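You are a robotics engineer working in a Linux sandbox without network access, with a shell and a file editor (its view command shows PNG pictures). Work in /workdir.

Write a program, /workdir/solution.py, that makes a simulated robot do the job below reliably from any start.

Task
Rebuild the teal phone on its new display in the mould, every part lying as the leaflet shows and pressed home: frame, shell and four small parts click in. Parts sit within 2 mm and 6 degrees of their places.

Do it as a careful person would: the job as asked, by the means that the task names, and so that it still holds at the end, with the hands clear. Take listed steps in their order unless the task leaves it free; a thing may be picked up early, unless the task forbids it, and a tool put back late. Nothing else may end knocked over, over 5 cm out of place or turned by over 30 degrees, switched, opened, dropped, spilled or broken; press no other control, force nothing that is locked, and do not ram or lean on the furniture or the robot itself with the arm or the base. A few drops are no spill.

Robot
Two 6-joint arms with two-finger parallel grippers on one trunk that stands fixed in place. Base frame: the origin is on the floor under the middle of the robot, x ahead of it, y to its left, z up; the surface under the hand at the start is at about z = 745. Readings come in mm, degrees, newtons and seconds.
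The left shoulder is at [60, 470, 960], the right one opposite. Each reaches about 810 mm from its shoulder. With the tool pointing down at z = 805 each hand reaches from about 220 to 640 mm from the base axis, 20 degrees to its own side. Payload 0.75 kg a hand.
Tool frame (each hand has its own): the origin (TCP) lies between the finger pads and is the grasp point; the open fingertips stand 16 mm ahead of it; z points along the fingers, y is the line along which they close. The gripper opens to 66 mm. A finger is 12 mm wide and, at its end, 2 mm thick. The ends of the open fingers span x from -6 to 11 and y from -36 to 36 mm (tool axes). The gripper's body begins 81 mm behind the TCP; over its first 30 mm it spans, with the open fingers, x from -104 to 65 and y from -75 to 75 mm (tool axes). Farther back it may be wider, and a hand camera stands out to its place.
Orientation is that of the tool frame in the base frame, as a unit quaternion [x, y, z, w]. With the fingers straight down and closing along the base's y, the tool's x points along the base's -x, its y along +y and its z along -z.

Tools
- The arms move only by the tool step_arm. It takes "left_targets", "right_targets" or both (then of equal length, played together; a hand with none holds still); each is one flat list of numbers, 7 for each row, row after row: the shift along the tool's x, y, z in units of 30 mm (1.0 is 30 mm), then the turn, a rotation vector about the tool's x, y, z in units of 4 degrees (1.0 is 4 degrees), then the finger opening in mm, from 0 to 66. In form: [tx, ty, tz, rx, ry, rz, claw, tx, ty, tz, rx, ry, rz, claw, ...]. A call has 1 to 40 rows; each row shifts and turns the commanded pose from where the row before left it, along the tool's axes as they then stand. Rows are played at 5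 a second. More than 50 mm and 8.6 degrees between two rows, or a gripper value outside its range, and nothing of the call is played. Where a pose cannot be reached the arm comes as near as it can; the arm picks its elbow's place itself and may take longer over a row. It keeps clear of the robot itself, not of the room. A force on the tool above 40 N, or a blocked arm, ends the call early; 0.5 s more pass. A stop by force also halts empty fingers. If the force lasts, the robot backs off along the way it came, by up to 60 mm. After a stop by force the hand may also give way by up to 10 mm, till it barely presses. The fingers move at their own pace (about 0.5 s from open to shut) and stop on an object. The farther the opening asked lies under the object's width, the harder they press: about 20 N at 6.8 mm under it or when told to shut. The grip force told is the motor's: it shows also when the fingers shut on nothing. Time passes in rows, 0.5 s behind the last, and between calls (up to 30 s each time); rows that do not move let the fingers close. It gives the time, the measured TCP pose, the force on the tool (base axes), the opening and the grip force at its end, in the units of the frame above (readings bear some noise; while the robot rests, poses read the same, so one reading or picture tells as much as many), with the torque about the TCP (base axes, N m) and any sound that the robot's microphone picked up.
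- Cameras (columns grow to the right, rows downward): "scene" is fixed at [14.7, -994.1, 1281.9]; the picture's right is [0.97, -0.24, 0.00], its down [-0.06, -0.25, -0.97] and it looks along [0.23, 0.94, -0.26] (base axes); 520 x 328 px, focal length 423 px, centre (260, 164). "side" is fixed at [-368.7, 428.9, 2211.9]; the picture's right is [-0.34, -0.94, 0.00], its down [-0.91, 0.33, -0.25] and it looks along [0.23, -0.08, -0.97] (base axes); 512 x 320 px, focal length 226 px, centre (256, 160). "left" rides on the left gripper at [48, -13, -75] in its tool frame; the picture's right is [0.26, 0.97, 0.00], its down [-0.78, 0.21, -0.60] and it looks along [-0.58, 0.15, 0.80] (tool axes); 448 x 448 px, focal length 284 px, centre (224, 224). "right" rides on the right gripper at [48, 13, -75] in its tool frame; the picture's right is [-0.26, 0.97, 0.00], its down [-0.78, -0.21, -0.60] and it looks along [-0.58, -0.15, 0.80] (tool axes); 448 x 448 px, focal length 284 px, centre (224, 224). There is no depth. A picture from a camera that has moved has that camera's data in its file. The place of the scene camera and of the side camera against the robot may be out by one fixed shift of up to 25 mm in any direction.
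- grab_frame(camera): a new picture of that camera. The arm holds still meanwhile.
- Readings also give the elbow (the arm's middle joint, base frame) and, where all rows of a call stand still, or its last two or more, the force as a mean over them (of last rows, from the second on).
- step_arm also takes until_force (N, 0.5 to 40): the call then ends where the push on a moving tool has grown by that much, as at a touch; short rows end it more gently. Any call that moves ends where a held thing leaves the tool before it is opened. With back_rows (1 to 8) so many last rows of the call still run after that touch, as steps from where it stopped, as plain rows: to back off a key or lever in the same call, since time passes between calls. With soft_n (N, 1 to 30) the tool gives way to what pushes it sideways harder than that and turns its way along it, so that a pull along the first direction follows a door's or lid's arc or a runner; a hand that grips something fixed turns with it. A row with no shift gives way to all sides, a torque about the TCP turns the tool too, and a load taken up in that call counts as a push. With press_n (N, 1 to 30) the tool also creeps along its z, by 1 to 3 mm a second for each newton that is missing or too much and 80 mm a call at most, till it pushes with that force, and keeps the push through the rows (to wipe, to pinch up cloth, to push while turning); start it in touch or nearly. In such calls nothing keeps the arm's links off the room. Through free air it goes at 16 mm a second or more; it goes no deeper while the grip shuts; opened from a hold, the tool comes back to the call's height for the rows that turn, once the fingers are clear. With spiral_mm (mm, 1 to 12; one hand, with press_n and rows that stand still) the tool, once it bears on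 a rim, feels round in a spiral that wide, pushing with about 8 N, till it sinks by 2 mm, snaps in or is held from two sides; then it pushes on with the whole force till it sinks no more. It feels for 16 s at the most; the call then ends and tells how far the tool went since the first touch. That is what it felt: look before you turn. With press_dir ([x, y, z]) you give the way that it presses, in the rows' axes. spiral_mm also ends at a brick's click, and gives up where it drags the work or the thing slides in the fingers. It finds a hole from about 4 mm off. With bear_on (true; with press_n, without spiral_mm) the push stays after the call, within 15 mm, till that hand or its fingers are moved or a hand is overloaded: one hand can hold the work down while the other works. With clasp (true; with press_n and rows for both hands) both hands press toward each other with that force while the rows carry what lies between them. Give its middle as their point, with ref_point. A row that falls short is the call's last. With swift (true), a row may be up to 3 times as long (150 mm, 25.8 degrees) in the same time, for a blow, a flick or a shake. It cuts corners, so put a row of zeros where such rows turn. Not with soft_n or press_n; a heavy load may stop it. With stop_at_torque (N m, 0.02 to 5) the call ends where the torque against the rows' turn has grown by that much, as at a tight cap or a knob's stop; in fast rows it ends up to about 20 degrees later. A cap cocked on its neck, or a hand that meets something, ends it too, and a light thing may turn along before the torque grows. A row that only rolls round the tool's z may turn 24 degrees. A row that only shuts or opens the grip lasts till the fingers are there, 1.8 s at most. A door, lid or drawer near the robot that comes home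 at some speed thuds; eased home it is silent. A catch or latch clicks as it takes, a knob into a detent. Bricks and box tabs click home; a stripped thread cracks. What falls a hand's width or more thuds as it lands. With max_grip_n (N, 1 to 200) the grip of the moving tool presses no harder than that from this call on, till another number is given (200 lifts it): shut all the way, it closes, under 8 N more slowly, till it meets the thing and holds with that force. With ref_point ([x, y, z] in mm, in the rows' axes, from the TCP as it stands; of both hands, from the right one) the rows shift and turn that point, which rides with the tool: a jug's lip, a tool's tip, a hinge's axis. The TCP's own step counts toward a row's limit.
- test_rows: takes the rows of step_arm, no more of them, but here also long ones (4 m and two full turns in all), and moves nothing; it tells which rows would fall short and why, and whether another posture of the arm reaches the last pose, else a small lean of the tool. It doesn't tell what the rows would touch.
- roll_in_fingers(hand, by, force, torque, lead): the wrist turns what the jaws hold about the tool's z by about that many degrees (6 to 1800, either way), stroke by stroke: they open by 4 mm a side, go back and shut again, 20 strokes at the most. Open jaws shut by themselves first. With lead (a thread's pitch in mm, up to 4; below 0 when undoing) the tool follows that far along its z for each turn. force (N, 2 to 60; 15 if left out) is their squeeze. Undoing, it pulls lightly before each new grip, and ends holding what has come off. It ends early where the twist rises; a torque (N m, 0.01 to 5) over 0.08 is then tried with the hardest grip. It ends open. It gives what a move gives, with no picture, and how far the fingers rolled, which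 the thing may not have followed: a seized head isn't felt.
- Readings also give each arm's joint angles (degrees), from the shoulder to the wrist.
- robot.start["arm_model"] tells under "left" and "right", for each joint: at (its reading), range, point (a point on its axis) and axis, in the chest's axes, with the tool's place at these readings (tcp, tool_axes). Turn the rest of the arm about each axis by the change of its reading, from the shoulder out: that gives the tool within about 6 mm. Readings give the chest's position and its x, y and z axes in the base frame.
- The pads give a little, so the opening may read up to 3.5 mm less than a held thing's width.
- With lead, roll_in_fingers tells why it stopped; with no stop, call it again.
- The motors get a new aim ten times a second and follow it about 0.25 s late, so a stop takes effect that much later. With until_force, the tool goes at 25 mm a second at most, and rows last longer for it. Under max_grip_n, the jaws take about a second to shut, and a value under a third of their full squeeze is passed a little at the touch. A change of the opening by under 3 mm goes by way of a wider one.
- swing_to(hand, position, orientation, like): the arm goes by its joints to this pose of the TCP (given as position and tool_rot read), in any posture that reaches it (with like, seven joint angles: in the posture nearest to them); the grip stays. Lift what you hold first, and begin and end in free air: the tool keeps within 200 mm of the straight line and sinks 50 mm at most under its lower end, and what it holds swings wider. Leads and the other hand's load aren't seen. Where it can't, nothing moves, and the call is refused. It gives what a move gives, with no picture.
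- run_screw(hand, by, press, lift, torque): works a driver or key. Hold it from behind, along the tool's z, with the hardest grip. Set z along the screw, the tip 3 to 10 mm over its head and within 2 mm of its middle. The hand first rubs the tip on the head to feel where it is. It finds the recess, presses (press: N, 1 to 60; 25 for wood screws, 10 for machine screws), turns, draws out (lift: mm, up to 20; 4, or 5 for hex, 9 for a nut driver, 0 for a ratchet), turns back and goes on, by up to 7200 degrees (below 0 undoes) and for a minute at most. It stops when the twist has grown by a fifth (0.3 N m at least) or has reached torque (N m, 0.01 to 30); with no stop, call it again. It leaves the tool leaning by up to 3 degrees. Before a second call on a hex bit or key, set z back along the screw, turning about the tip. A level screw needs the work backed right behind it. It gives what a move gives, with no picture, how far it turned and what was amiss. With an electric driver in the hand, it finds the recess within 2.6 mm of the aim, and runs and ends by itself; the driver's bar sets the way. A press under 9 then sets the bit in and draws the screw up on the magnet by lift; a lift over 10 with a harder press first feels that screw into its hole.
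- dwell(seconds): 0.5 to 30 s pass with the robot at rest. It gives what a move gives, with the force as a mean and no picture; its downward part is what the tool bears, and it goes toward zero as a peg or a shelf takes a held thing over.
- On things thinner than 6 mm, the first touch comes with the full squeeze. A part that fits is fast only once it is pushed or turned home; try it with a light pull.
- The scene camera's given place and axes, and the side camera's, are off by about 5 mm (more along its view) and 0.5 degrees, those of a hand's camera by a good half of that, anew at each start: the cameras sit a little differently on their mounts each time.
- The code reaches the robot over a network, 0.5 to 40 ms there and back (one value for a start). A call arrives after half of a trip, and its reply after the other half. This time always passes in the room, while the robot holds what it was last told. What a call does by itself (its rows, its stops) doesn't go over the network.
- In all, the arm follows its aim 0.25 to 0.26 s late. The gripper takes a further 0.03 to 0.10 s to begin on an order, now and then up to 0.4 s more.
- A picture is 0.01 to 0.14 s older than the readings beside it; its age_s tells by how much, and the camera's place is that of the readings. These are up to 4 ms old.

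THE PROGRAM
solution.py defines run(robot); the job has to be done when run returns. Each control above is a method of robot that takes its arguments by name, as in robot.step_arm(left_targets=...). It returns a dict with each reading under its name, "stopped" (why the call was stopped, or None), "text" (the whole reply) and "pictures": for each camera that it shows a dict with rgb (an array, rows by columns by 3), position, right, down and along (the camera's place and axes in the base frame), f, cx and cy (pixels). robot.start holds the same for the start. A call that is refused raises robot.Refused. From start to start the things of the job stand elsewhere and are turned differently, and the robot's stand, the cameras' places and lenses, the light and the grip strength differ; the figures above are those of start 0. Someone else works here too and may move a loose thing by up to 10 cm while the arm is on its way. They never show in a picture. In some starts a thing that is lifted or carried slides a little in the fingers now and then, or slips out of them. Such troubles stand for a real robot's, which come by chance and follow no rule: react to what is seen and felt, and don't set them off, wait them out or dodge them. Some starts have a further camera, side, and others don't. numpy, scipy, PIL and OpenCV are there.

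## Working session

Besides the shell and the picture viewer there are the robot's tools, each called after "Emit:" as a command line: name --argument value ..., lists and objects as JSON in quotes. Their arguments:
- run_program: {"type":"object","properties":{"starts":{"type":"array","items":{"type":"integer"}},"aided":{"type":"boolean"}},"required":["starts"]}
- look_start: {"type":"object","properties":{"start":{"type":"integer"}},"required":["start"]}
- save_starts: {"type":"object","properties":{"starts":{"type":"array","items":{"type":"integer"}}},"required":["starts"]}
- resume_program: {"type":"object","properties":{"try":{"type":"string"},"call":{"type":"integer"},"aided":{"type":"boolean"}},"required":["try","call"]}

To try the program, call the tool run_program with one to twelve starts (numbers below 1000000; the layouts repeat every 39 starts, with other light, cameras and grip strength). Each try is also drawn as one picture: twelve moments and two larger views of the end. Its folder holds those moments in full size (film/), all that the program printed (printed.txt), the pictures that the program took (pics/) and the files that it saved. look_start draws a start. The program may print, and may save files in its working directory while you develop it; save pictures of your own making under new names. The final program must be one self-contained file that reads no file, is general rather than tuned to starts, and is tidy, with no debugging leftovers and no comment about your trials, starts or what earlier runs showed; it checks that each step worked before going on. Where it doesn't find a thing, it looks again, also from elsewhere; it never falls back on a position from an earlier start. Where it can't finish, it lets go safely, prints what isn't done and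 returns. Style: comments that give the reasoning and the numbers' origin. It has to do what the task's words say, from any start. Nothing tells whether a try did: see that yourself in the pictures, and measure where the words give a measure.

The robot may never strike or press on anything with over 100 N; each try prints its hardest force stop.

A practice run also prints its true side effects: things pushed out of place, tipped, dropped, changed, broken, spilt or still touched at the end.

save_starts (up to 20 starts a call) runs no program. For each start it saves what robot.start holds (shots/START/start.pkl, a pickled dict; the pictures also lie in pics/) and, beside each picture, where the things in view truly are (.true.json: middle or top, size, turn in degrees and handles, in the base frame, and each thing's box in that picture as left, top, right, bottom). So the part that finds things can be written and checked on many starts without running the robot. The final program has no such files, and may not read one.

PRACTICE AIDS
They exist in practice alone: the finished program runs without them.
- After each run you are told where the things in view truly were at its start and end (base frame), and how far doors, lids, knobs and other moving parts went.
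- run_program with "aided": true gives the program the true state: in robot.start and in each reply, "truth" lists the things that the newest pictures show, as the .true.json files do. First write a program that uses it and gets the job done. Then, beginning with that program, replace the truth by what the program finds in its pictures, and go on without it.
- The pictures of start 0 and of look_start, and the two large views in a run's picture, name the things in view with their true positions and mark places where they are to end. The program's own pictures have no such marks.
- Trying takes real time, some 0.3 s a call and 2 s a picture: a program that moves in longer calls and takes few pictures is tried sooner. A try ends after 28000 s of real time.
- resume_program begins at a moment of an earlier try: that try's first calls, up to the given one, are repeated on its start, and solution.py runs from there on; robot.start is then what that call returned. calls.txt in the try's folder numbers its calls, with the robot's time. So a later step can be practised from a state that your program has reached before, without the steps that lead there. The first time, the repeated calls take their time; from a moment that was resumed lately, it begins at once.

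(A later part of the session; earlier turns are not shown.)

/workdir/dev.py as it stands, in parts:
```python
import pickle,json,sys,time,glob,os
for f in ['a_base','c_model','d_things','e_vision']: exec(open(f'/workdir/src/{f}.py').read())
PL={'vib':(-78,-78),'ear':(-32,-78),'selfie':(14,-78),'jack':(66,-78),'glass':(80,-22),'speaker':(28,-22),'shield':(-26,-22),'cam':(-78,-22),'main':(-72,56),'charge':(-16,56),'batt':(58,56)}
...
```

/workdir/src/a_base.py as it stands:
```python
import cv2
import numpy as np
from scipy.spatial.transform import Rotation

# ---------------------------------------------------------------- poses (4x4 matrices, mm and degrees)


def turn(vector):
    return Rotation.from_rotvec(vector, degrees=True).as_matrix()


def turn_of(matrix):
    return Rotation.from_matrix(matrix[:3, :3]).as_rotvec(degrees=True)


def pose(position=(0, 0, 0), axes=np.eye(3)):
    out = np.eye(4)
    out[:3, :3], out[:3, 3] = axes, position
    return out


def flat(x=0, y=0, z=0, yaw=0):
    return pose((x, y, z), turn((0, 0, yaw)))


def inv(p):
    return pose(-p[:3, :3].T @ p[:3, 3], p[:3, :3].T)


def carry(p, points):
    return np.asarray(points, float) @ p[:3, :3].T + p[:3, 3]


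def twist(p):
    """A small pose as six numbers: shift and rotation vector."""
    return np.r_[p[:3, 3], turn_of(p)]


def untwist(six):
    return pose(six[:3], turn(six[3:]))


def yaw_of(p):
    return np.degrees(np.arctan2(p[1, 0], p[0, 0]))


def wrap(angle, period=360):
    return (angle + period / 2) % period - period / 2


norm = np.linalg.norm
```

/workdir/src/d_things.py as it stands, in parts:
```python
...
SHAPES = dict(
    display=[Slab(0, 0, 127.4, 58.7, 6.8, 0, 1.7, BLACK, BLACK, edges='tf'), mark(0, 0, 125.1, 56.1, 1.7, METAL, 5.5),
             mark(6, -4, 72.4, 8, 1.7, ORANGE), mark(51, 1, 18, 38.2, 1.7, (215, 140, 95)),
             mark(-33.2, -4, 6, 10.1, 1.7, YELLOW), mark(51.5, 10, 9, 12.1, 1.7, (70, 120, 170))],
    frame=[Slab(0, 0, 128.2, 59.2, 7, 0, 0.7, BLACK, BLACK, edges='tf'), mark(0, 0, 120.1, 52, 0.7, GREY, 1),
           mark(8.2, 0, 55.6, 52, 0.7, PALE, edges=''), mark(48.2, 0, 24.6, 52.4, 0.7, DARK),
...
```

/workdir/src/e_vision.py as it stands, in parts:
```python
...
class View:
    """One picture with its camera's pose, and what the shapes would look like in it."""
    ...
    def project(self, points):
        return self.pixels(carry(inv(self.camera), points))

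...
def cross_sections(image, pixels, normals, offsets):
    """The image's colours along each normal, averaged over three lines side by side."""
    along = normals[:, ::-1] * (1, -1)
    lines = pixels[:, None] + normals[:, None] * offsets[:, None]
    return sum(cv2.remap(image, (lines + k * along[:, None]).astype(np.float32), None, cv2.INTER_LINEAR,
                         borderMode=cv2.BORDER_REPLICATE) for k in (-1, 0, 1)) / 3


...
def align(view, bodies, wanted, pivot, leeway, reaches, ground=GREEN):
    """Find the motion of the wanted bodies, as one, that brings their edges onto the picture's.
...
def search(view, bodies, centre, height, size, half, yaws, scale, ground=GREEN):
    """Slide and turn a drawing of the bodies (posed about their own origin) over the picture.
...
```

View /workdir/v/b.png

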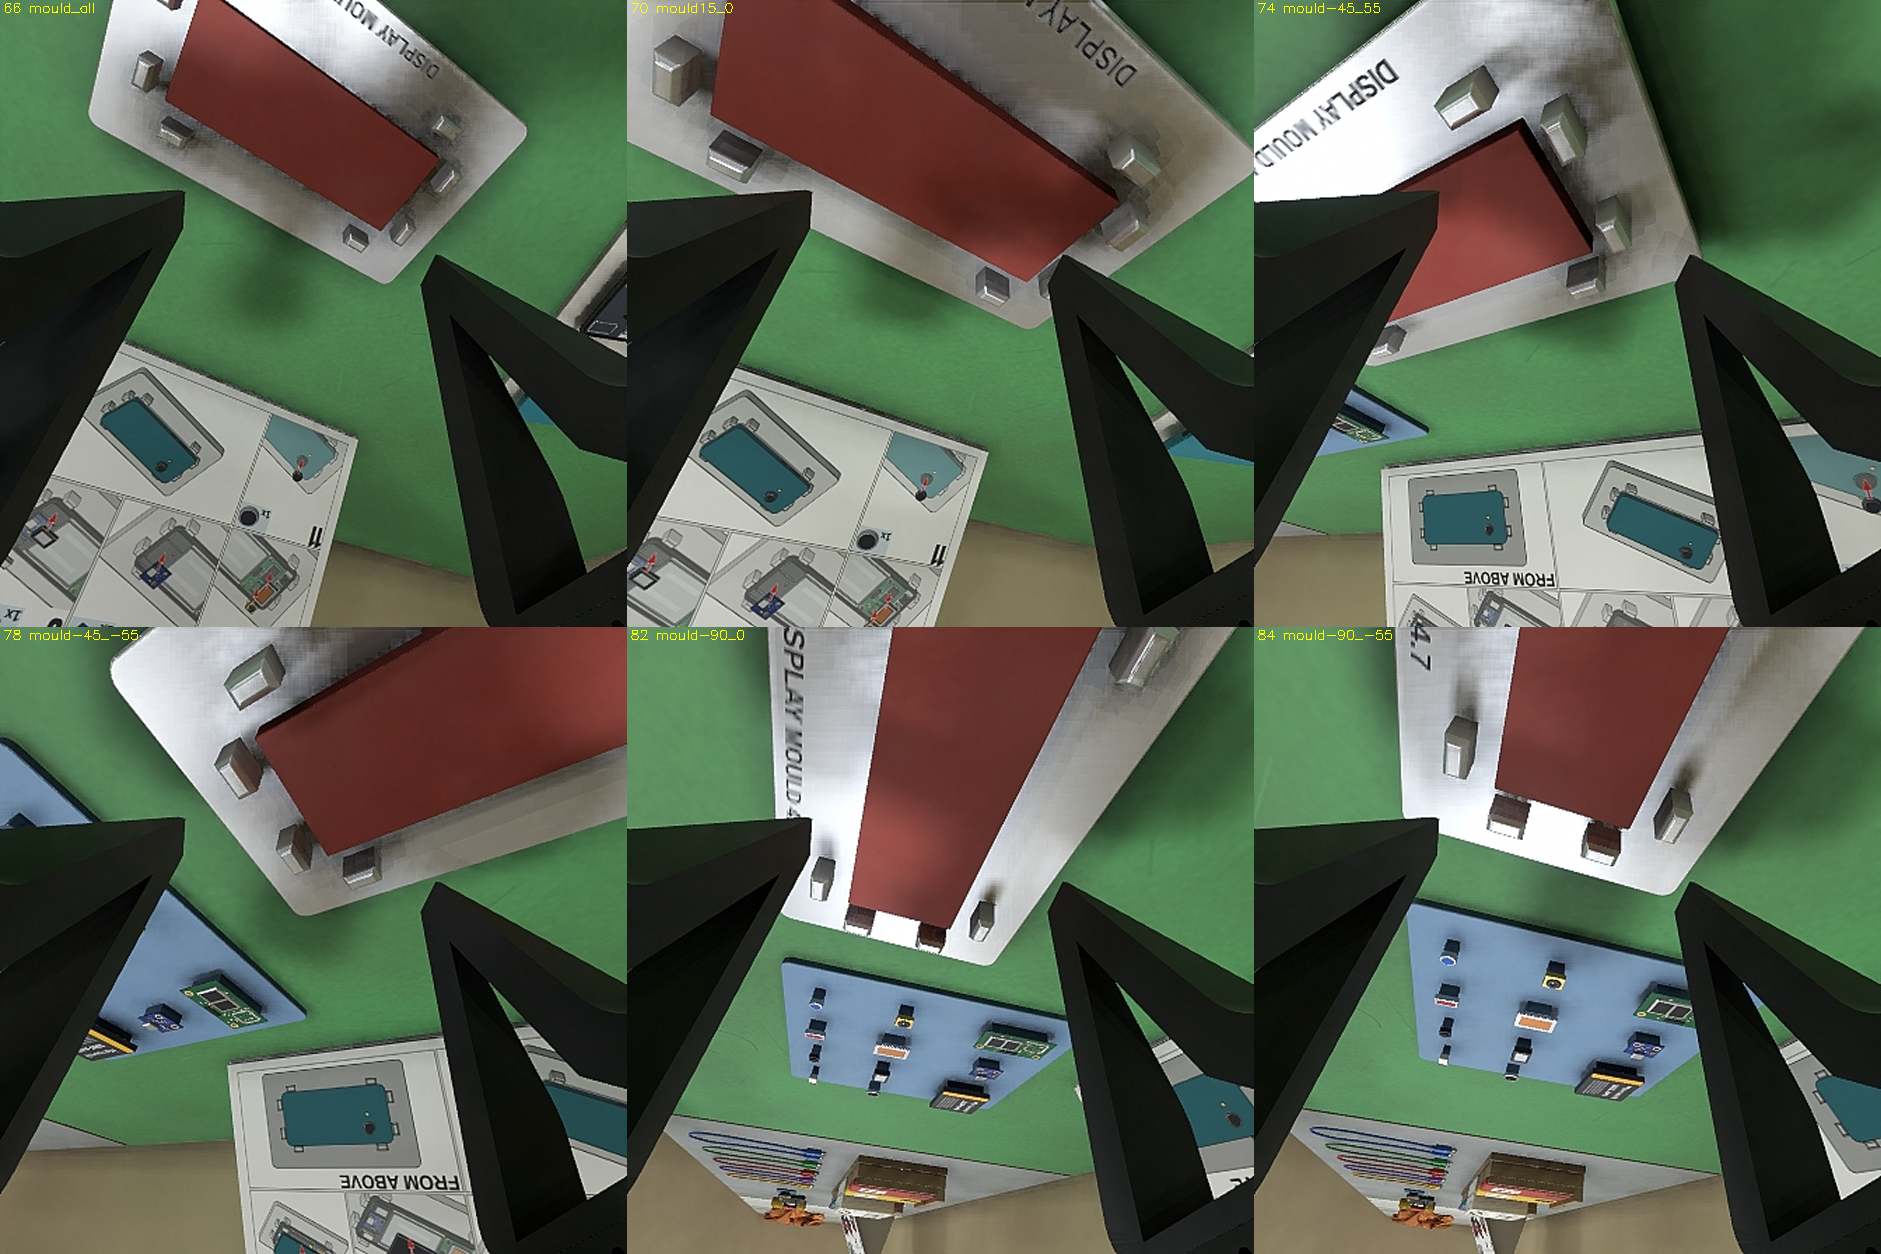

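View /workdir/v/a.png

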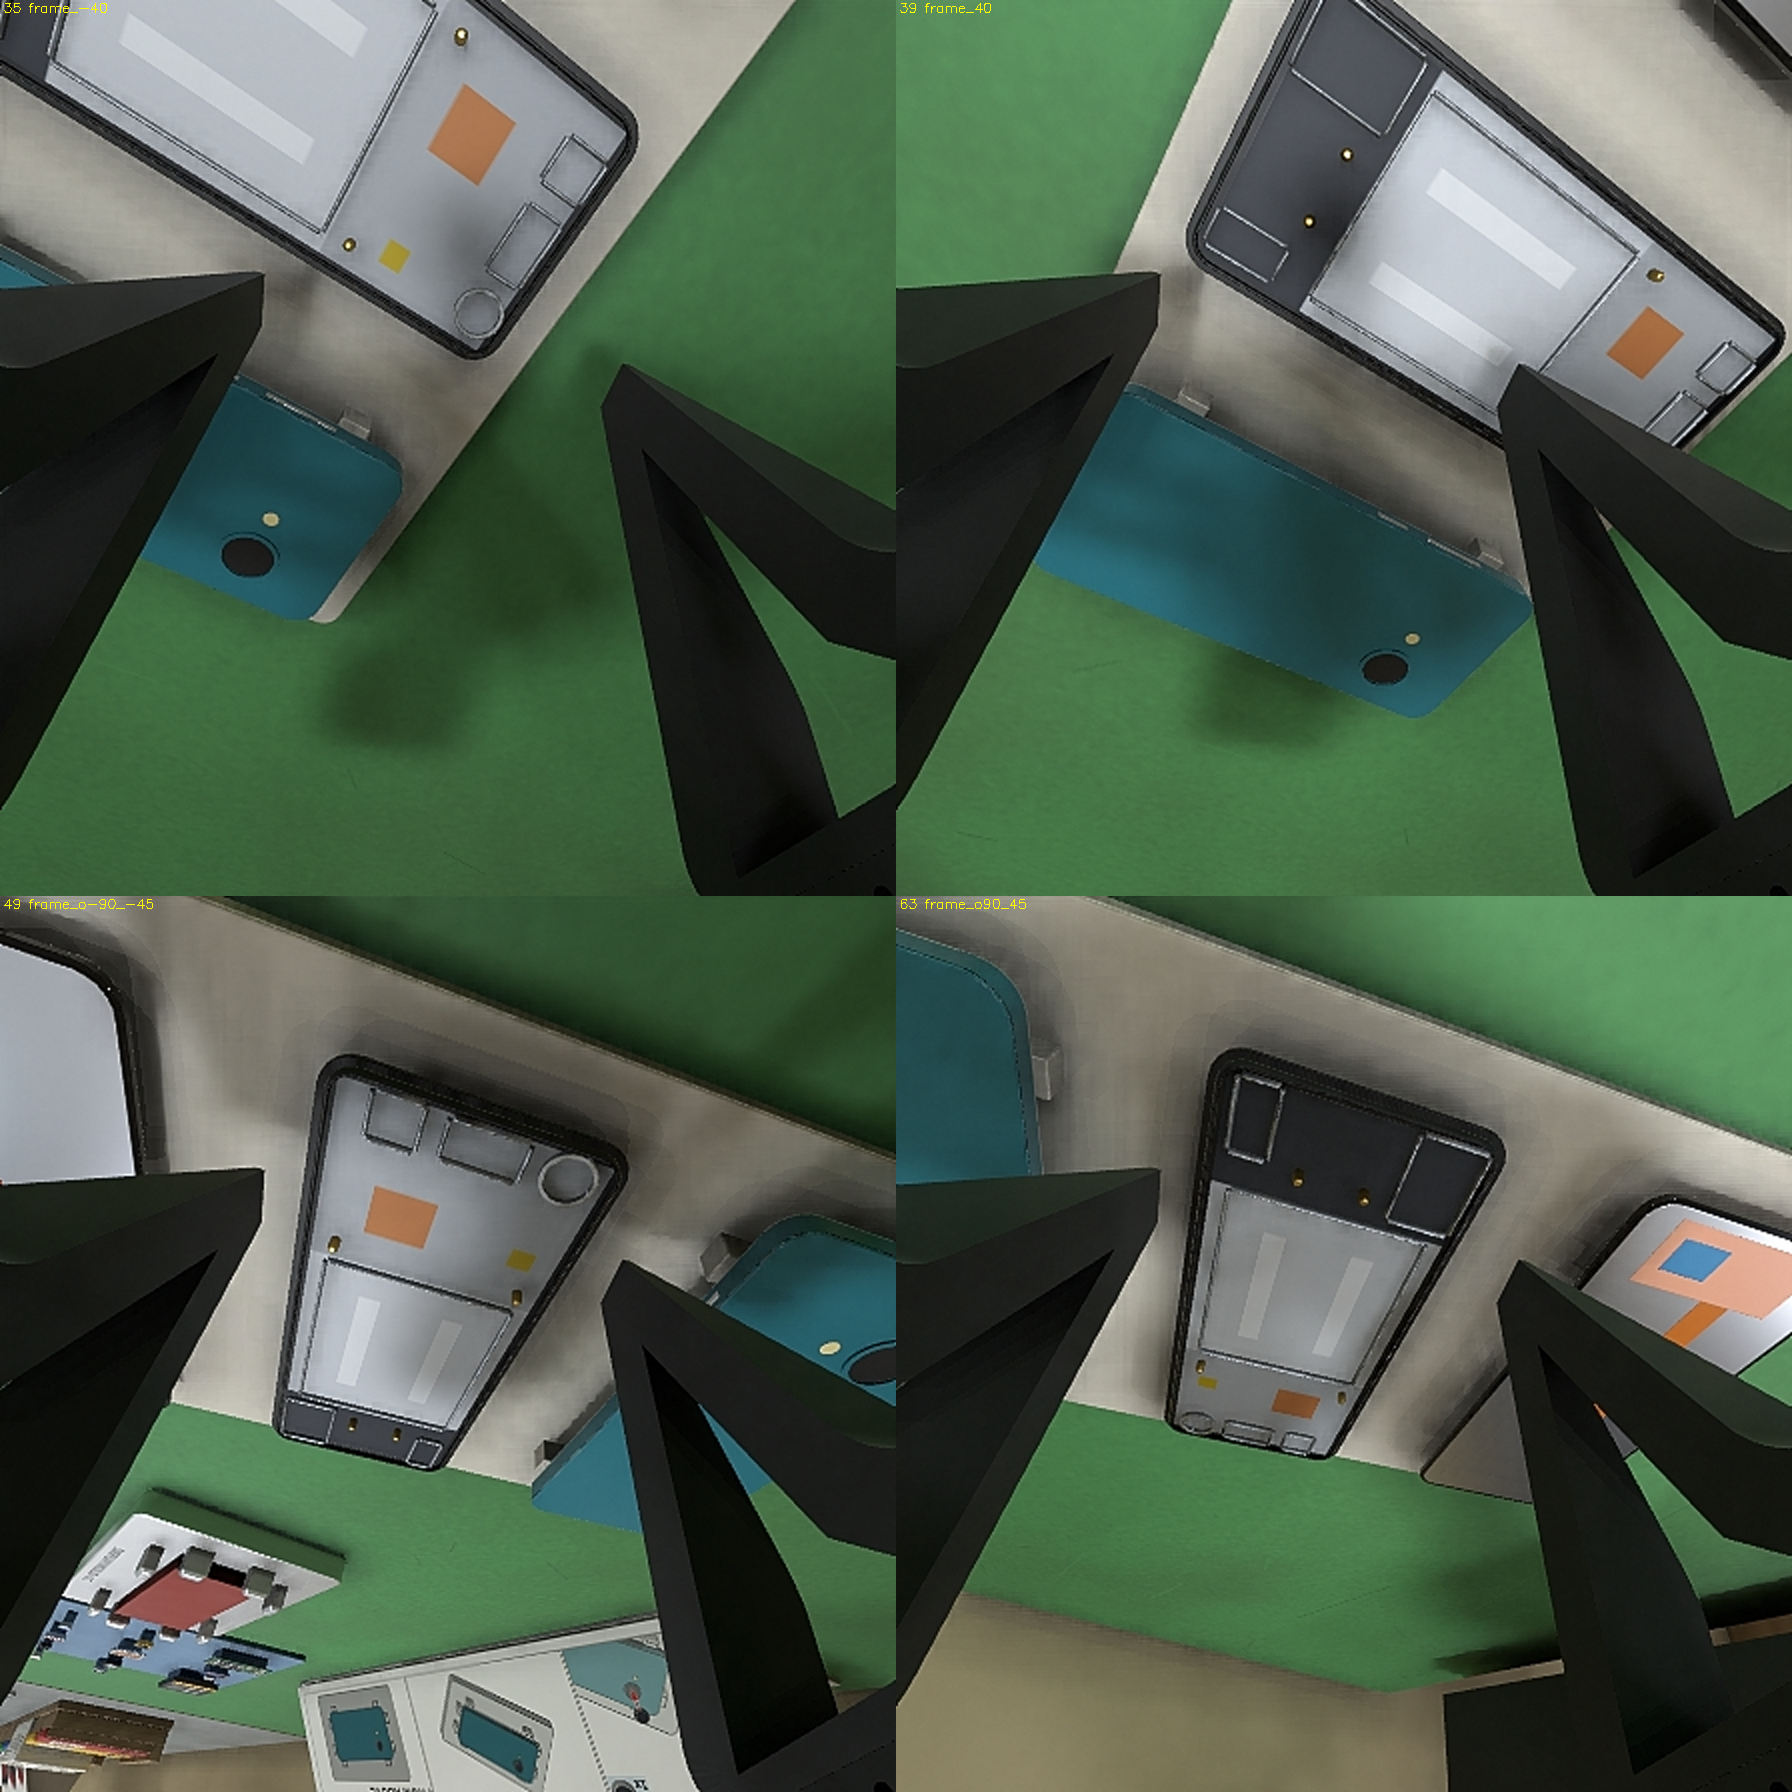

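```bash
cd /workdir; cat ba.py; echo -----; cat reg.py; echo ----; cat o2.py
```

```text
from dev import *
import scipy.sparse as sp, scipy.sparse.linalg as sl
FIX={'modules':'LW','panels':'LW','mould':'LW'}
def ba(REG,groups,names,its=(4,3,2,2),FIX=FIX,hide=lambda v,r:rough_hide(v,r['h'])):
  for reach in its:
    keys={};I=[];J=[];V=[];B=[];n=0;pri={}
    def col(k,s):
        pri[k]=s;return keys.setdefault(k,len(keys))
    shares=[]
    for ri,r in enumerate(REG):
        G=groups(r);v=View(r['pic'],r['cam']);hide(v,r)
        bodies=[(SHAPES[k],p) for k,p in G];al=range(len(G))
        piv=r['cam']@flat(0,0,100)
        m,sh,c,d=align(v,bodies,al,piv,[3,3,3,2,2,2],[reach+3,reach]);v.camera=r['cam']=inv(m)@v.camera;r['share']=sh;shares.append(sh)
        if sh<.55:continue
        e=Edges(v,bodies,al,reach);f,w=e.match(np.zeros(len(e.points)),reach/3)
        w=np.sqrt(w)/.4;rows=n+np.arange(len(f));n+=len(f);B.append(f*w)
        def add(rw,c,val):I.append(rw);J.append(np.full(len(rw),c));V.append(val)
        S=e.slopes(v,piv)
        for k in range(6):add(rows,col(('c',ri,k),3),S[:,k]*w)
        num=0
        for k,p in G:
            S=e.slopes(v,p)[:,:3]*w[:,None]
            for si,s in enumerate(SHAPES[k]):
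                num+=1;q=e.slab==num
                if not q.any() or k not in names:continue
                nl=e.rows[q,3:6]@p[:3,:3];pl=carry(inv(p),e.points[q]);g=(S[q]*nl).sum(1);foot=e.rows[q,6]>0
                inner=((pl[:,:2]-s.plan[:2])*nl[:,:2]).sum(1)<0;sg=np.where(inner,-1,1)
                fx=FIX.get(k,'') if si==0 else ''
                if si>0:
                    add(rows[q],col((k,si,'x'),1),S[q,0]);add(rows[q],col((k,si,'y'),1),S[q,1])
                if s.plan[4]*2==s.plan[2]: add(rows[q],col((k,si,'D'),1),g*.5*sg)
                else:
                    if 'L' not in fx:add(rows[q],col((k,si,'L'),1),g*.5*sg*abs(nl[:,0]))
                    if 'W' not in fx:add(rows[q],col((k,si,'W'),1),g*.5*sg*abs(nl[:,1]))
                    if s.plan[4]:add(rows[q],col((k,si,'r'),1),g*sg*(1-abs(nl[:,0])-abs(nl[:,1])))
                if s.wall:add(rows[q],col((k,si,'w'),.5),g*inner)
                add(rows[q],col((k,'z',s.z1),1),S[q,2]*~foot)
                if s.z0:add(rows[q],col((k,'z',s.z0),1),S[q,2]*foot)
    A=sp.csr_matrix((np.concatenate(V),(np.concatenate(I),np.concatenate(J))),shape=(n,len(keys)))
    H=(A.T@A).toarray()+np.diag([1/pri[k]**2 for k in keys]);x=np.linalg.solve(H,A.T@np.concatenate(B));sd=np.sqrt(np.diag(np.linalg.inv(H)))
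    g=lambda *k:x[keys[k]] if k in keys else 0
    for k in names:
        new=[]
        for si,s in enumerate(SHAPES[k]):
            X,Y,L,W,R=s.plan
            if (k,si,'D') in keys:L=W=L+g(k,si,'D');R=L/2
            new.append(Slab(X+g(k,si,'x'),Y+g(k,si,'y'),L+g(k,si,'L'),W+g(k,si,'W'),max(R+g(k,si,'r'),0),s.z0+g(k,'z',s.z0),s.z1+g(k,'z',s.z1),s.top,s.side,s.wall+g(k,si,'w'),s.edges))
        SHAPES[k]=new
    print('share',np.mean(shares).round(3),np.min(shares).round(2),n,flush=True)
  for k in names:
    print(k,' | '.join(' '.join(f'{a:.2f}' for a in s.plan)+f' z {s.z0:.2f} {s.z1:.2f}'+(f' w{s.wall:.2f}' if s.wall else '') for s in SHAPES[k] if s.edges))
def groups(r):
    n=r['n']
    if n=='mould':return [(n,np.eye(4))]
    return [(n,np.eye(4))]+[(k,flat(*xy,13)) for k,xy in (PL if n=='modules' else PP).items()]
if __name__=='__main__':
    REG=pickle.load(open('reg.pkl','rb'))
    for r in REG:
        if r['n']!='modules' and r['share']<.62 or r['i']==55 and r['n']=='panels':
            tip=inv(r['P'])@pose(r['p']);r['cam']=tip@untwist([-2,0,4,-.3,0,2.8] if r['n']=='panels' else [0,0,0,0,0,2.4])@inv(tip)@inv(r['P'])@View(r['pic']).told
    ba(REG,groups,list(SHAPES),its=(5,4,3,2,2))
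    pickle.dump(REG,open('reg2.pkl','wb'))
-----
# register all close pictures to their station; save camera poses in the station frame
from dev import *
ST={'009_start29':{'modules':flat(477,-110,745,-76)},'009_start37':{'modules':flat(458,-126,745,-78)},'005_start12':{'panels':flat(475,368,745,-68),'mould':flat(510,105,745,-90)}}
out=[];ims=[]
for run,S in ST.items():
    L=pickle.load(open(f'runs/{run}/log.pkl','rb'))
    for i,e in enumerate(L):
        t=e.get('tag','')
        if not t or t[:4] in('fing','edge','leaf'):continue
        if run[:3]=='005':
            if e['h']=='right':continue
            n='mould' if t.startswith('mould') else 'panels'
        else:n='modules'
        v=View(e['pic']);rough_hide(v,e['h']);G=group(n);P=S[n]
        # coarse: shift search on the edges score
        t0=time.time()
        tip=pose(e['p']+e['R'][:,2]*16)
        best=None
        for dx in(-8,0,8):
          for dy in (-8,0,8):
            v.camera=flat(dx,dy)@v.told
            B=[(s,P@p) for s,p in G]
            m,sh,c,d=align(v,B,range(len(B)),tip,[8,8,8,4,4,4],[14,8,4])
            if best is None or c*sh>best[0]:best=(c*sh,inv(m)@v.camera)
            if sh>.75:break
          if sh>.75:break
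        v.camera=best[1]
        m,sh,c,d=align(v,B,range(len(B)),tip,[8,8,8,4,4,4],[4,2]);v.camera=inv(m)@v.camera
        E=inv(tip)@v.camera@inv(v.told)@tip
        print(run[-2:],i,t,f'{sh:.2f}',c,twist(E).round(1),f'{time.time()-t0:.1f}')
        out.append(dict(run=run,i=i,tag=t,n=n,h=e['h'],pic=e['pic'],cam=inv(P)@v.camera,P=P,share=sh,q=e['q'],p=e['p'],R=e['R']))
pickle.dump(out,open('reg.pkl','wb'))
----
from ortho import *
def blend(n,x,y,z,hx,hy,sc,pw=14):
    acc=0;W=1e-30
    X,Y=np.meshgrid(np.arange(-hx*sc,hx*sc+1)/sc+x,-np.arange(-hy*sc,hy*sc+1)/sc+y)
    for r in REG:
        if r['n']!=n or r['share']<.58 or r['i']==55:continue
        im,ok=ortho(r,x,y,z,hx,hy,sc);c=r['cam'][:3,3]
        d=np.sqrt((X-c[0])**2+(Y-c[1])**2+(z-c[2])**2)
        w=ok*(100/d*((c[2]-z)/d)**2)**pw
        acc=acc+im*w[...,None];W=W+w
    return (acc/W[...,None]).astype(np.uint8)
if __name__=='__main__':
  a=ticks(blend('panels',0,0,15,70,34,12),70,34,12)
  b=ticks(blend('modules',-72,56,14,17,28,14),17,28,14)
  c=ticks(blend('modules',58,56,18,30,25,8),30,25,8)
  d=ticks(blend('panels',0,-90,15,70,34,5),70,34,5,10)
  e=ticks(blend('panels',0,90,19,70,36,5),70,36,5,10)
  M=np.zeros((820+790,1700,3),np.uint8)
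  for im,(u,v) in ((a,(0,0)),(b,(0,820)),(c,(490,820)),(d,(990,820)),(e,(990,1200))):M[v:v+im.shape[0],u:u+im.shape[1]]=im
  cv2.imwrite('v/a.png',M)
```

```bash
cd /workdir; python3 - <<'E'
import pickle
d=pickle.load(open('shots/2/start.pkl','rb'));print({k:v for k,v in d.items() if k not in('pictures','arm_model')})
print({k:v for k,v in d['pictures']['left'].items() if k!='rgb'})
E
tail -3 runs/014_start2/calls.txt | cut -c1-600; ls runs/014_start2
```

```text
{'stopped': None, 'text': 't: 0.0\nleft_position: [357.9, 214.8, 1052.5]\nleft_tool_rot: [0.002, 1.0, 0.004, -0.006]\nleft_contact_force: [0.9, 0.0, 0.0]\nleft_torque: [0.01, 0.02, -0.01]\nleft_opening: 66.2\nleft_finger_force: 0.0\nleft_joint angles: [40.5, 6.9, 0.0, 82.8, 0.1, 91.2, 40.3]\nleft_elbow: [133.0, 405.6, 1252.0]\nright_position: [347.1, -61.1, 1006.9]\nright_tool_rot: [-0.002, 1.0, -0.007, -0.004]\nright_contact_force: [-0.6, 0.0, 0.4]\nright_torque: [-0.02, 0.03, 0.0]\nright_opening: 65.9\nright_finger_force: 0.1\nright_joint angles: [54.9, 30.5, 0.0, 55.9, 0.0, 94.5, 54.7]\nright_elbow: [177.1, -304.0, 1190.1]\nchest position: [0.1, 0.1, 960.0]\nchest axes: [[1.0, -0.0002, 0.0], [0.0002, 1.0, 0.0], [0.0, 0.0, 1.0]]', 't': 0.0, 'left_position': [357.9, 214.8, 1052.5], 'left_tool_rot': [0.002, 1.0, 0.004, -0.006], 'left_contact_force': [0.9, 0.0, 0.0], 'left_torque': [0.01, 0.02, -0.01], 'left_opening': 66.2, 'left_finger_force': 0.0, 'left_joint angles': [40.5, 6.9, 0.0, 82.8, 0.1, 91.2, 40.3], 'left_elbow': [133.0, 405.6, 1252.0], 'right_position': [347.1, -61.1, 1006.9], 'right_tool_rot': [-0.002, 1.0, -0.007, -0.004], 'right_contact_force': [-0.6, 0.0, 0.4], 'right_torque': [-0.02, 0.03, 0.0], 'right_opening': 65.9, 'right_finger_force': 0.1, 'right_joint angles': [54.9, 30.5, 0.0, 55.9, 0.0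, 94.5, 54.7], 'right_elbow': [177.1, -304.0, 1190.1], 'chest position': [0.1, 0.1, 960.0], 'chest axes': [[1.0, -0.0002, 0.0], [0.0002, 1.0, 0.0], [0.0, 0.0, 1.0]]}
{'position': array([ 309.6,  201.2, 1127.9]), 'right': array([-0.2535,  0.9673,  0.0109]), 'down': array([0.783 , 0.1985, 0.5893]), 'along': array([ 0.5679,  0.1579, -0.8078]), 'f': 284.3, 'cx': 224.0, 'cy': 224.0, 'age_s': 0.048}
433 449.3 s step_arm
434 450.0 s step_arm
435 452.1 s step_arm
calls.txt
film
film.png
log.pkl
pics
printed.txt
solution.py
```

```bash
cd /workdir; cp src/b_arm.py src/old_b_arm.txt; cat > src/b_arm.py <<'E'
# ---------------------------------------------------------------- the arms

# Link lengths and joint ranges as robot.start['arm_model'] gives them; all joints are counted as on the right arm.
UPPER_ARM, FOREARM, HAND = np.array([59.55, 0, 300]), 300, 199.7
LOWEST, HIGHEST = np.array([-175, -104, 2, -175, -105, -175]), np.array([175, 70, 178, 175, 126, 175])
DOWN = turn((0, 180, 0))


class Arm:
    """One arm as its readings tell it, and the pose it was last commanded to."""

    def __init__(self, robot, side):
        self.robot, self.side = robot, side
        self.mirror = 1 if side == 'right' else -1
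        self.shoulder = np.array(robot.start['chest position']) + (60, -470 * self.mirror, 0)
        self.grip, self.heard = 66, ''
        self.note(robot.start)
        self.command = self.pose

    def note(self, reply):
        name = self.side + '_'
        self.pose = pose(reply[name + 'position'], Rotation.from_quat(reply[name + 'tool_rot']).as_matrix())
        self.force, self.opening = np.array(reply[name + 'contact_force']), reply[name + 'opening']
        self.stopped, self.reply = reply.get('stopped'), reply

    def joints(self, tool):
        """Joint angles for a tool pose, elbow up; None beyond the arm's stretch."""
        wrist = tool[:3, 3] - HAND * tool[:3, 2] - self.shoulder
        upper, crank = norm(UPPER_ARM), np.arctan2(UPPER_ARM[0], UPPER_ARM[2])
        cosine = (wrist @ wrist - upper ** 2 - FOREARM ** 2) / (2 * upper * FOREARM)
        if cosine > 1:
            return None
        bend = np.arccos(cosine)
        rise = np.arctan2(norm(wrist[:2]), wrist[2]) - np.arctan2(FOREARM * np.sin(bend), upper + FOREARM * cosine)
        waist, shoulder, elbow = np.degrees([np.arctan2(wrist[1], wrist[0]), rise - crank, bend + crank])
        forearm = turn((0, 0, waist)) @ turn((0, shoulder + elbow, 0))
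        return np.r_[waist, shoulder, elbow, Rotation.from_matrix(forearm.T @ tool[:3, :3]).as_euler('ZYZ', degrees=True)]

    def spare(self, tool):
        """How far (mm) the wrist stays within the arm's stretch; small too where a joint nears its end."""
        joints = self.joints(tool)
        stretch = norm(UPPER_ARM) + FOREARM - norm(tool[:3, 3] - HAND * tool[:3, 2] - self.shoulder)
        if joints is None:
            return stretch
        return min(stretch, 4 * min((joints - LOWEST).min(), (HIGHEST - joints).min(), joints[4] - 8))

    def outward(self, point):
        """The level direction from the shoulder to a point."""
        way = (point - self.shoulder) * (1, 1, 0)
        return way / norm(way)

    def play(self, poses, **options):
        """Command these poses, a row each."""
        rows = []
        for step in poses:
            rows += [*twist(inv(self.command) @ step) / (30, 30, 30, 4, 4, 4), self.grip]
            self.command = step
        self.note(self.robot.step_arm(**{self.side + '_targets': [float(x) for x in rows]}, **options))

    def line(self, goal, pace=45):
        """Rows along a straight line from the present command, at most pace mm and 7 degrees each."""
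        start = self.command
        roll = self.joints(goal)[5] - self.joints(start)[5]  # the way round that keeps the last joint in its range
        shift, tilt = goal[:3, 3] - start[:3, 3], turn_of(goal @ flat(yaw=-roll) @ inv(start))
        count = int(np.clip(np.ceil(max(norm(shift) / pace, norm(tilt + roll * start[:3, 2]) / 7)), 1, 38))
        return [pose(start[:3, 3] + shift * k, turn(tilt * k) @ start[:3, :3] @ turn((0, 0, roll * k)))
                for k in np.arange(1, count + 1) / count]

    def swing(self, goal):
        self.note(self.robot.swing_to(hand=self.side, position=goal[:3, 3].tolist(),
                                      orientation=Rotation.from_matrix(goal[:3, :3]).as_quat().tolist()))
        self.command = goal

E
cat > src/f_hand.py <<'E'
# ---------------------------------------------------------------- the hands

# A finger as the hand camera shows it: tool x, distance out from the finger's inner face, tool z.
FINGER_EDGES = np.array([[(14.25, 15.36, -15), (7.72, 2.78, 15.83)], [(8.02, 0.02, 15.83), (-1.89, 0.02, 15.91)],
                         [(-1.89, 0.02, 15.91), (-18.06, 4.44, -30)]])
FINGER_BODY = np.array([(8, 0, 15.9), (8, 2.8, 15.9), (-1.9, 0, 15.9), (-1.9, 2.8, 15.9),
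                        (22, 6.6, -52), (22, 30.5, -52), (-26, 6.6, -52), (-26, 30.5, -52)])
TIP = np.array([3, 0, 15.9])  # midway between the fingertips' ends


def on_finger(points, side, opening):
    return (points + (0, opening / 2, 0)) * (1, side, 1)


class Hand(Arm):
    """An arm with its camera. The readings are off by millimetres and degrees, but their changes are true
    over short ways; so pictures set the error, and the readings carry on from there."""

    def __init__(self, robot, side):
        super().__init__(robot, side)
        self.mount = inv(self.pose) @ View(robot.start['pictures'][side]).told
        self.offset, self.skew = np.zeros(3), np.eye(3)

    @property
    def tool(self):
        """Where the tool truly is."""
        return pose(self.pose[:3, 3] + self.offset, self.skew @ self.pose[:3, :3])

    @property
    def tip(self):
        return carry(self.tool, TIP)

    def correct(self, tool):
        self.offset, self.skew = tool[:3, 3] - self.pose[:3, 3], tool[:3, :3] @ self.pose[:3, :3].T

    def look(self):
        view = View(self.robot.grab_frame(camera=self.side)['pictures'][self.side], self.tool @ self.mount)
        for side in (-1, 1):
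            corners = view.project(carry(self.tool, on_finger(FINGER_BODY, side, self.opening)))
            cv2.fillConvexPoly(view.hidden, cv2.convexHull(np.rint(corners).astype(np.int32)), 1)
        view.hidden = cv2.dilate(view.hidden, np.ones((3, 3)))
        view.opening = self.opening
        return view

    def calibrate(self, views):
        """Fit the camera's place on the hand to the fingers' outlines. Gives the share of them that it explains."""
        steps = np.linspace(0.12, 0.88, 12)[:, None, None]
        samples = (FINGER_EDGES[:, 0] * (1 - steps) + FINGER_EDGES[:, 1] * steps).reshape(-1, 3)
        ahead = samples + 0.01 * np.tile(FINGER_EDGES[:, 1] - FINGER_EDGES[:, 0], (len(steps), 1))
        prior, change = np.diag(1 / np.square([3, 3, 3, 0.3, 0.3, 0.3])), np.zeros(6)
        for reach in (16, 10, 5, 3, 3):
            slopes, found = [], []
            for view, side in ((view, side) for view in views for side in (-1, 1)):
                def pixels(points, extra=0):
                    return view.pixels(carry(inv(self.mount @ untwist(change + extra)), on_finger(points, side, view.opening)))
                at = pixels(samples)
                normals = (pixels(ahead) - at)[:, ::-1] * (-side, side)
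                normals /= norm(normals, axis=1, keepdims=True)
                shift, strength = dark_edge(view.image, at, normals, reach)
                keep = (strength > 1.2) & np.all((at > 2) & (at < view.size - 3), 1)
                slopes.append(np.array([((pixels(samples, k) - at) * normals).sum(1) * 100 for k in np.eye(6) / 100]).T[keep])
                found.append(shift[keep])
            slopes, found, step = np.concatenate(slopes), np.concatenate(found), np.zeros(6)
            for width in np.geomspace(reach, max(reach / 8, 0.3), 8):
                weighted = slopes.T / (1 + ((found - slopes @ step) / width) ** 2) / width ** 2
                step = np.linalg.solve(weighted @ slopes + prior, weighted @ found - prior @ change)
            change += step
        share = np.sum(np.abs(found - slopes @ step) < 0.5) / (2 * len(views) * len(samples))
        if share > 0.5:
            self.mount = self.mount @ untwist(change)
        return share

    def aim(self, goal):
        """The command that brings the tool to goal if it trails its command as it does now."""
        tool = self.tool
        return pose(goal[:3, 3] + self.command[:3, 3] - tool[:3, 3], self.command[:3, :3] @ tool[:3, :3].T @ goal[:3, :3])

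    def move(self, goal, pace=45, rest=0, **options):
        rows = self.line(self.aim(goal), pace)
        self.play(rows + rows[-1:] * rest, **options)

    def shift(self, way, pace=45, **options):
        self.play(self.line(flat(*way) @ self.command, pace), **options)

    def fingers(self, opening, force=200):
        self.grip = float(np.clip(opening, 0, 66))
        self.play([self.command], max_grip_n=force)

    def slant(self, point):
        """The way down, for each mm of height, on which every joint keeps turning one way and none sticks."""
        outward = self.outward(point)
        return np.array([0, 0, -1]) - 0.3 * outward + 0.25 * self.mirror * np.cross((0, 0, 1), outward)

    def above(self, goal, height):
        return flat(*-height * self.slant(goal[:3, 3])) @ goal

    def creep(self, goal, height=0):
        """Come down the slant towards goal, to this height over it or until something is in the way."""
        target, slant, stalled = carry(goal, TIP), self.slant(goal[:3, 3]), 0
        for _ in range(25):
            before = self.tip
            left = before[2] - target[2]
            if left < height + 0.3 or stalled > 2.5:
                break
            drop = np.clip(0.4 * (left - height), 0.7, 4)
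            self.shift(drop * slant + 0.8 * (target - left * slant - before), 2)
            stalled = stalled + drop if before[2] - self.tip[2] < 0.2 * drop else 0
        return self.tip[2] - target[2]

    def vantage(self, point, distance):
        """A tool pose that shows point in the free part of the picture, leaning outward as far as reach demands."""
        outward = self.outward(point)
        ray = self.mount[:3, :3] @ (0, -0.2, 1)
        for lean in range(0, 60, 5):
            axes = turn((0, 0, np.degrees(np.arctan2(outward[1], outward[0])))) @ turn((0, -lean, 0)) @ DOWN
            tool = pose(point - axes @ (self.mount[:3, 3] + distance * ray / norm(ray)), axes)
            if self.spare(tool) > 35:
                break
        return tool

E
cat >> src/e_vision.py <<'E'

def dark_edge(image, pixels, normals, reach):
    """How far along each normal the picture steps from finger black to something lighter, and by how much."""
    offsets = np.arange(-reach, reach + 0.1, 0.25)
    grey = cross_sections(image, pixels, normals, offsets).mean(2)
    rise = (grey[:, 8:] - grey[:, :-8]) * (grey[:, :-8] < np.median(grey.min(1)) + 3.5)
    around = np.clip(rise.argmax(1), 5, rise.shape[1] - 6)[:, None] + np.arange(-5, 6)
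    peak = np.take_along_axis(rise, around, 1)
    peak = np.maximum(peak - peak.max(1, keepdims=True) / 2, 0) + 1e-9
    return (peak * offsets[around + 4]).sum(1) / peak.sum(1), rise.max(1)

E
sed -i "s/\['a_base','c_model','d_things','e_vision'\]/['a_base','b_arm','c_model','d_things','e_vision','f_hand']/" dev.py
cat > t_cal.py <<'E'
from dev import *
p,cams=pickle.load(open('fing.pkl','rb'))
class R:pass
CAMP=np.array([48,13,-75.])
for s in range(39):
    r=R();r.start=pickle.load(open(f'shots/{s}/start.pkl','rb'));o=f'{s:2d}'
    for h in('left','right'):
        H=Hand(r,h);m0=H.mount;v=View(r.start['pictures'][h]);v.opening=66;t0=time.time()
        sh=H.calibrate([v]);d=(H.mount[:3,3]-CAMP*(1,H.mirror,1))*(1,H.mirror,1)
        o+=f' | {sh:.2f} {d.round(1)} diff {(d-cams[str(s)+h][:3]).round(1)} {time.time()-t0:.2f}'
    if s%3==0:print(o)
E
python3 t_cal.py
```

```text
 0 | 0.99 [ 0.7  0.4 -2.9] diff [-0.  -0.1 -0. ] 0.03 | 0.35 [-0.4 -0.5 -0.4] diff [ 0.6 -3.7  7.4] 0.03
 3 | 1.00 [ 0.3 -0.3 -1.4] diff [-0.1 -0.1 -0. ] 0.02 | 1.00 [ 1.4 -2.2 -1. ] diff [ 0.  -0.1  0. ] 0.03
 6 | 0.93 [ 2.5 -1.2 -0.3] diff [-0.1 -0.1 -0.1] 0.03 | 0.97 [ 2.1  1.5 -0.5] diff [-0.2 -0.1 -0.2] 0.02
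 9 | 0.99 [ 2.9 -0.7 -2.6] diff [ 0. -0.  0.] 0.03 | 0.96 [ 4.  -0.1 -4.3] diff [0.1 0.  0.1] 0.03
12 | 1.00 [ 1.  -1.5 -3.4] diff [-0.1  0.  -0.1] 0.02 | 0.97 [-2.1  1.5  1.1] diff [ 0. -0.  0.] 0.02
15 | 1.00 [-0.7 -2.3  2.7] diff [-0.  0. -0.] 0.03 | 0.99 [ 3.3  1.9 -0.1] diff [-0.1  0.1 -0. ] 0.03
18 | 1.00 [ 0.   2.2 -2.2] diff [0.  0.  0.1] 0.02 | 1.00 [ 0.9 -0.5 -0.3] diff [0.  0.1 0. ] 0.02
21 | 1.00 [0.1 1.8 1.3] diff [-0. -0. -0.] 0.02 | 1.00 [ 4.3  0.2 -3.8] diff [ 0. -0.  0.] 0.03
24 | 0.99 [ 1.6 -0.3 -3.4] diff [-0.1 -0.1 -0. ] 0.03 | 0.99 [-0.2  0.7 -0.3] diff [-0.  -0.2 -0.1] 0.02
27 | 1.00 [-3.4  1.3  2.8] diff [-0.   0.1  0. ] 0.02 | 0.97 [-2.9  0.7  1.1] diff [-0.1  0.  -0. ] 0.02
30 | 1.00 [-2.6 -0.5  0. ] diff [-0.1 -0.  -0.1] 0.02 | 1.00 [-2.4  1.   4.1] diff [0.  0.1 0.1] 0.01
33 | 0.93 [-0.  -0.6  1.4] diff [0.1 0.2 0.1] 0.02 | 1.00 [-0.1 -2.2  3.6] diff [-0.   0.1  0. ] 0.02
36 | 1.00 [1.5 0.8 1.6] diff [-0.1  0.  -0.1] 0.03 | 0.99 [2.5 0.7 2.2] diff [-0.1 -0.  -0.1] 0.03
```

```bash
cd /workdir; sed -i 's/for reach in (16, 10, 5, 3, 3):/for reach in (30, 20, 12, 6, 3, 3):/' src/f_hand.py; cat > t_cal.py <<'E'
from dev import *
class R:pass
CAMP=np.array([48,13,-75.]);S=[];rng=np.random.default_rng(0);D=[]
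for s in range(39):
    r=R();r.start=pickle.load(open(f'shots/{s}/start.pkl','rb'))
    for h in('left','right'):
        H=Hand(r,h);m0=H.mount;v=View(r.start['pictures'][h]);v.opening=66
        sh=H.calibrate([v]);d=(H.mount[:3,3]-CAMP*(1,H.mirror,1));D.append(np.r_[d,turn_of(inv(m0)@H.mount)])
        if sh<.9:print(s,h,sh,d)
        good=H.mount
        for k in range(4):
            H.mount=flat(*(good[:3,3]-m0[:3,3]+rng.normal(0,4,3)))@m0;S.append(H.calibrate([v]))
print(np.mean(D,0),np.std(D,0),np.abs(D).max(0),np.mean(np.array(S)>.85),np.sort(S)[:20])
E
python3 t_cal.py
```

```text
14 left 0.8333333333333334 [-4.05  0.16  5.48]
19 left 0.8472222222222222 [-1.74  2.86  6.69]
[-0.03  0.06  0.56 -0.05 -0.01 -0.02] [2.25 1.61 3.13 0.15 0.16 0.18] [ 4.67  3.6  12.23  0.48  0.37  0.53] 0.9871794871794872 [0.17 0.33 0.67 0.85 0.86 0.86 0.86 0.88 0.88 0.88 0.9  0.92 0.93 0.93 0.93 0.93 0.93 0.93 0.93 0.93]
```

```bash
cd /workdir; sed -i 's/if share > 0.5:/if share > 0.75:/' src/f_hand.py; cat >> src/d_things.py <<'E'

# Where the parts wait on their rests (the rests' own axes); all lie on pedestals whose tops are 13 mm up.
WAITING = dict(
    panels=dict(display=(0, -90), frame=(0, 0), shell=(0, 90)),
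    modules=dict(vib=(-78, -78), ear=(-32, -78), selfie=(14, -78), jack=(66, -78), cam=(-78, -22), shield=(-26, -22),
                 speaker=(28, -22), glass=(80, -22), main=(-72, 56), charge=(-16, 56), batt=(58, 56)),
    mould={})
PEDESTAL, TABLE = 13, 745

E
cat > src/g_bench.py <<'E'
# ---------------------------------------------------------------- what is where


class Trouble(Exception):
    """A step can't be finished."""


class Bench:
    """The three stations on the table, and the parts that lie on each (posed in its axes)."""

    def __init__(self):
        self.place = {}
        self.parts = {station: {part: flat(*at, PEDESTAL) for part, at in parts.items()} for station, parts in WAITING.items()}

    def bodies(self, station, place=None):
        place = self.place[station] if place is None else place
        return [(SHAPES[station], place)] + [(SHAPES[part], place @ at) for part, at in self.parts[station].items()]

    def sight(self, hand, view, station, near, half, yaws):
        """Seek a station in one picture. Gives its pose, as the camera's supposed place implies it, or None."""
        length, width = SHAPES[station][0].plan[2:4]
        place, score = search(view, self.bodies(station, np.eye(4)), (*near[:2], TABLE), PEDESTAL * 0.7,
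                              np.hypot(length, width) / 2 + 12, half, yaws, 3)
        bodies = self.bodies(station, place)
        motion, share, count, doubt = align(view, bodies, range(len(bodies)), place, (15, 15, 20, 5, 5, 6), (14, 9, 5, 3))
        log('sight', station, score, share, count, doubt, twist(inv(place) @ motion @ place))
        return motion @ place if score > 0.4 and share > 0.55 and count > 60 else None

    def locate(self, hand, station, spots):
        """Look over these spots until the station is found; then look again from right over it."""
        yaws = np.arange(-180, 0 if station == 'mould' else 180, 8)  # the mould looks the same both ways round
        for spot in spots:
            place = np.r_[spot, TABLE]
            for half, distance in ((220, 340), (40, 270)):
                hand.travel(hand.vantage(place[:3, 3] if half == 40 else place, distance))
                view = hand.look()
                place = self.sight(hand, view, station, place[:3, 3] if half == 40 else place, half, yaws)
                if place is None:
                    break
                # Stations lie flat on the table, so any tilt or height that is seen is the hand's error.
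                tilt = Rotation.align_vectors([(0, 0, 1)], [place[:3, 2]])[0].as_matrix()
                level = pose(hand.tip - tilt @ hand.tip, tilt)
                level[2, 3] += TABLE - (level @ place)[2, 3]
                place = level @ place
                hand.correct(level @ hand.tool)
            else:
                self.place[station] = place
                return
        raise Trouble(f'the {station} was not found')

E
python3 - <<'E'
s=open('/workdir/src/f_hand.py').read()
s=s.replace('''    def shift(self, way''','''    def travel(self, goal, clear=TABLE + 110):
        """Go to a pose far off, keeping the fingertips at least this high on the way."""
        start, end = self.command, self.aim(goal)
        rows = []
        for stop in (flat(z=max(0, clear - self.tip[2])) @ start, flat(z=max(0, clear - carry(goal, TIP)[2])) @ end, end):
            if norm(twist(inv(self.command) @ stop)) > 1e-6:
                rows += self.line(stop)
                self.command = stop
        self.command = start
        rows += [end]
        for k in range(0, len(rows), 40):
            self.play(rows[k:k + 40])

    def shift(self, way''')
open('/workdir/src/f_hand.py','w').write(s)
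E
cat > src/z_dev.py <<'E'
import pickle,time
LOG=[];HANDS={}
def fmt(a):
    if isinstance(a,np.ndarray):return '['+' '.join(f'{x:.2f}' if abs(x)<10 else f'{x:.1f}' for x in a.ravel())+']'
    return f'{a:.2f}' if isinstance(a,(float,np.floating)) else str(a)
CALLS=[0,0.]
def log(*a):
    s=f'{CALLS[0]} {CALLS[1]:.0f}s '+' '.join(fmt(x) for x in a);LOG.append(dict(k='log',s=s))
    with open('log.txt','a') as f:f.write(s+'\n')
_note=Arm.note
def note(self,reply):
    _note(self,reply)
    if reply is self.robot.start and not hasattr(self,'command'):return
    CALLS[0]+=1;CALLS[1]=reply['t']
    extra=[l for l in reply['text'].split('\n') if not l.startswith(('t:','left_','right_','chest '))]
    if extra or reply.get('stopped'):log('TEXT',extra,reply.get('stopped'))
    LOG.append(dict(k='arm',n=CALLS[0],t=reply['t'],h=self.side,pose=self.pose,tool=self.tool,cmd=self.command,F=self.force,op=self.opening,grip=self.grip,ff=reply[self.side+'_finger_force']))
Arm.note=note
_look=Hand.look
def look(self):
    v=_look(self);CALLS[0]+=1
    v.entry=dict(k='pic',n=CALLS[0],h=self.side,pic=dict(rgb=np.rint(v.image**2-12).astype(np.uint8),f=v.focal,cx=224,cy=224,position=v.told[:3,3],right=v.told[:3,0],down=v.told[:3,1],along=v.told[:3,2]),cam=v.camera,hidden=np.packbits(v.hidden),tool=self.tool,pose=self.pose,mount=self.mount,op=self.opening,tag='')
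    LOG.append(v.entry);return v
Hand.look=look
def dump():pickle.dump(LOG,open('log.pkl','wb'))
E
cat > x2.py <<'E'
def run(robot):
  try:
    B=Bench();L,R=Hand(robot,'left'),Hand(robot,'right')
    for H,y in((L,400),(R,-400)):
        H.swing(pose((350,y,950),DOWN));vs=[]
        for op in(40,66):H.fingers(op);vs.append(H.look())
        log('cal',H.calibrate(vs),H.mount[:3,3])
    B.locate(L,'panels',[(500,340)]);B.locate(L,'mould',[(530,120)]);L.travel(pose((330,420,950),DOWN));B.locate(R,'modules',[(500,-130)])
    for k,p in B.place.items():print(k,p[:3,3].round(),round(yaw_of(p)))
    for H,st,at,z,goal in((R,'modules',(20,-52),4,(440,-280)),(L,'mould',(-25,0),17.2,(285,-45))):
        P=B.place[st];pt=carry(P,(*at,z));out=H.outward(pt)
        for lean in range(0,40,3):
            T=pose((0,0,0),turn(np.cross(out,(0,0,1))*lean)@P[:3,:3]@turn((0,0,90))@DOWN);T[:3,3]=pt-T[:3,:3]@TIP
            if H.spare(T)>35:break
        H.fingers(30);H.travel(H.above(T,45));v=H.look()
        bodies=B.bodies(st);m,sh,c,d=align(v,bodies,range(len(bodies)),pose(H.tip),(8,8,8,3,3,3),(24,14,8,4,2));log('fix',lean,sh,c,d,twist(inv(pose(H.tip))@m@pose(H.tip)))
        H.correct(inv(m)@H.tool);H.move(H.above(T,25),10);log('left',H.creep(T,-3),H.tip-pt)
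        H.play([H.command]*3,press_n=5);log('pressed',H.tip-pt,H.force,H.reply.get(H.side+'_mean force'));print(H.reply['text'][-300:]);H.look()
        way=np.r_[np.array(goal)-P[:2,3],0];H.shift(way,10,press_n=5);log('dragged',way,H.tip-pt,H.force);H.look()
        H.swing(flat(0,0,60)@H.pose)
        B.locate(H,st,[goal]);print(st,B.place[st][:3,3].round(),round(yaw_of(B.place[st])))
        H.travel(pose((330,-420*H.mirror,950),DOWN))
  finally:dump()
E
cat > mk.sh <<'E'
#!/bin/sh
cd /workdir; cat src/a_base.py src/b_arm.py src/c_model.py src/d_things.py src/e_vision.py src/f_hand.py src/g_bench.py "$@" > solution.py; python3 -m py_compile solution.py
E
chmod +x mk.sh; ./mk.sh src/z_dev.py x2.py; sed -i "s/'f_hand'\]/'f_hand','g_bench']/" dev.py
```

```text
(no output)
```

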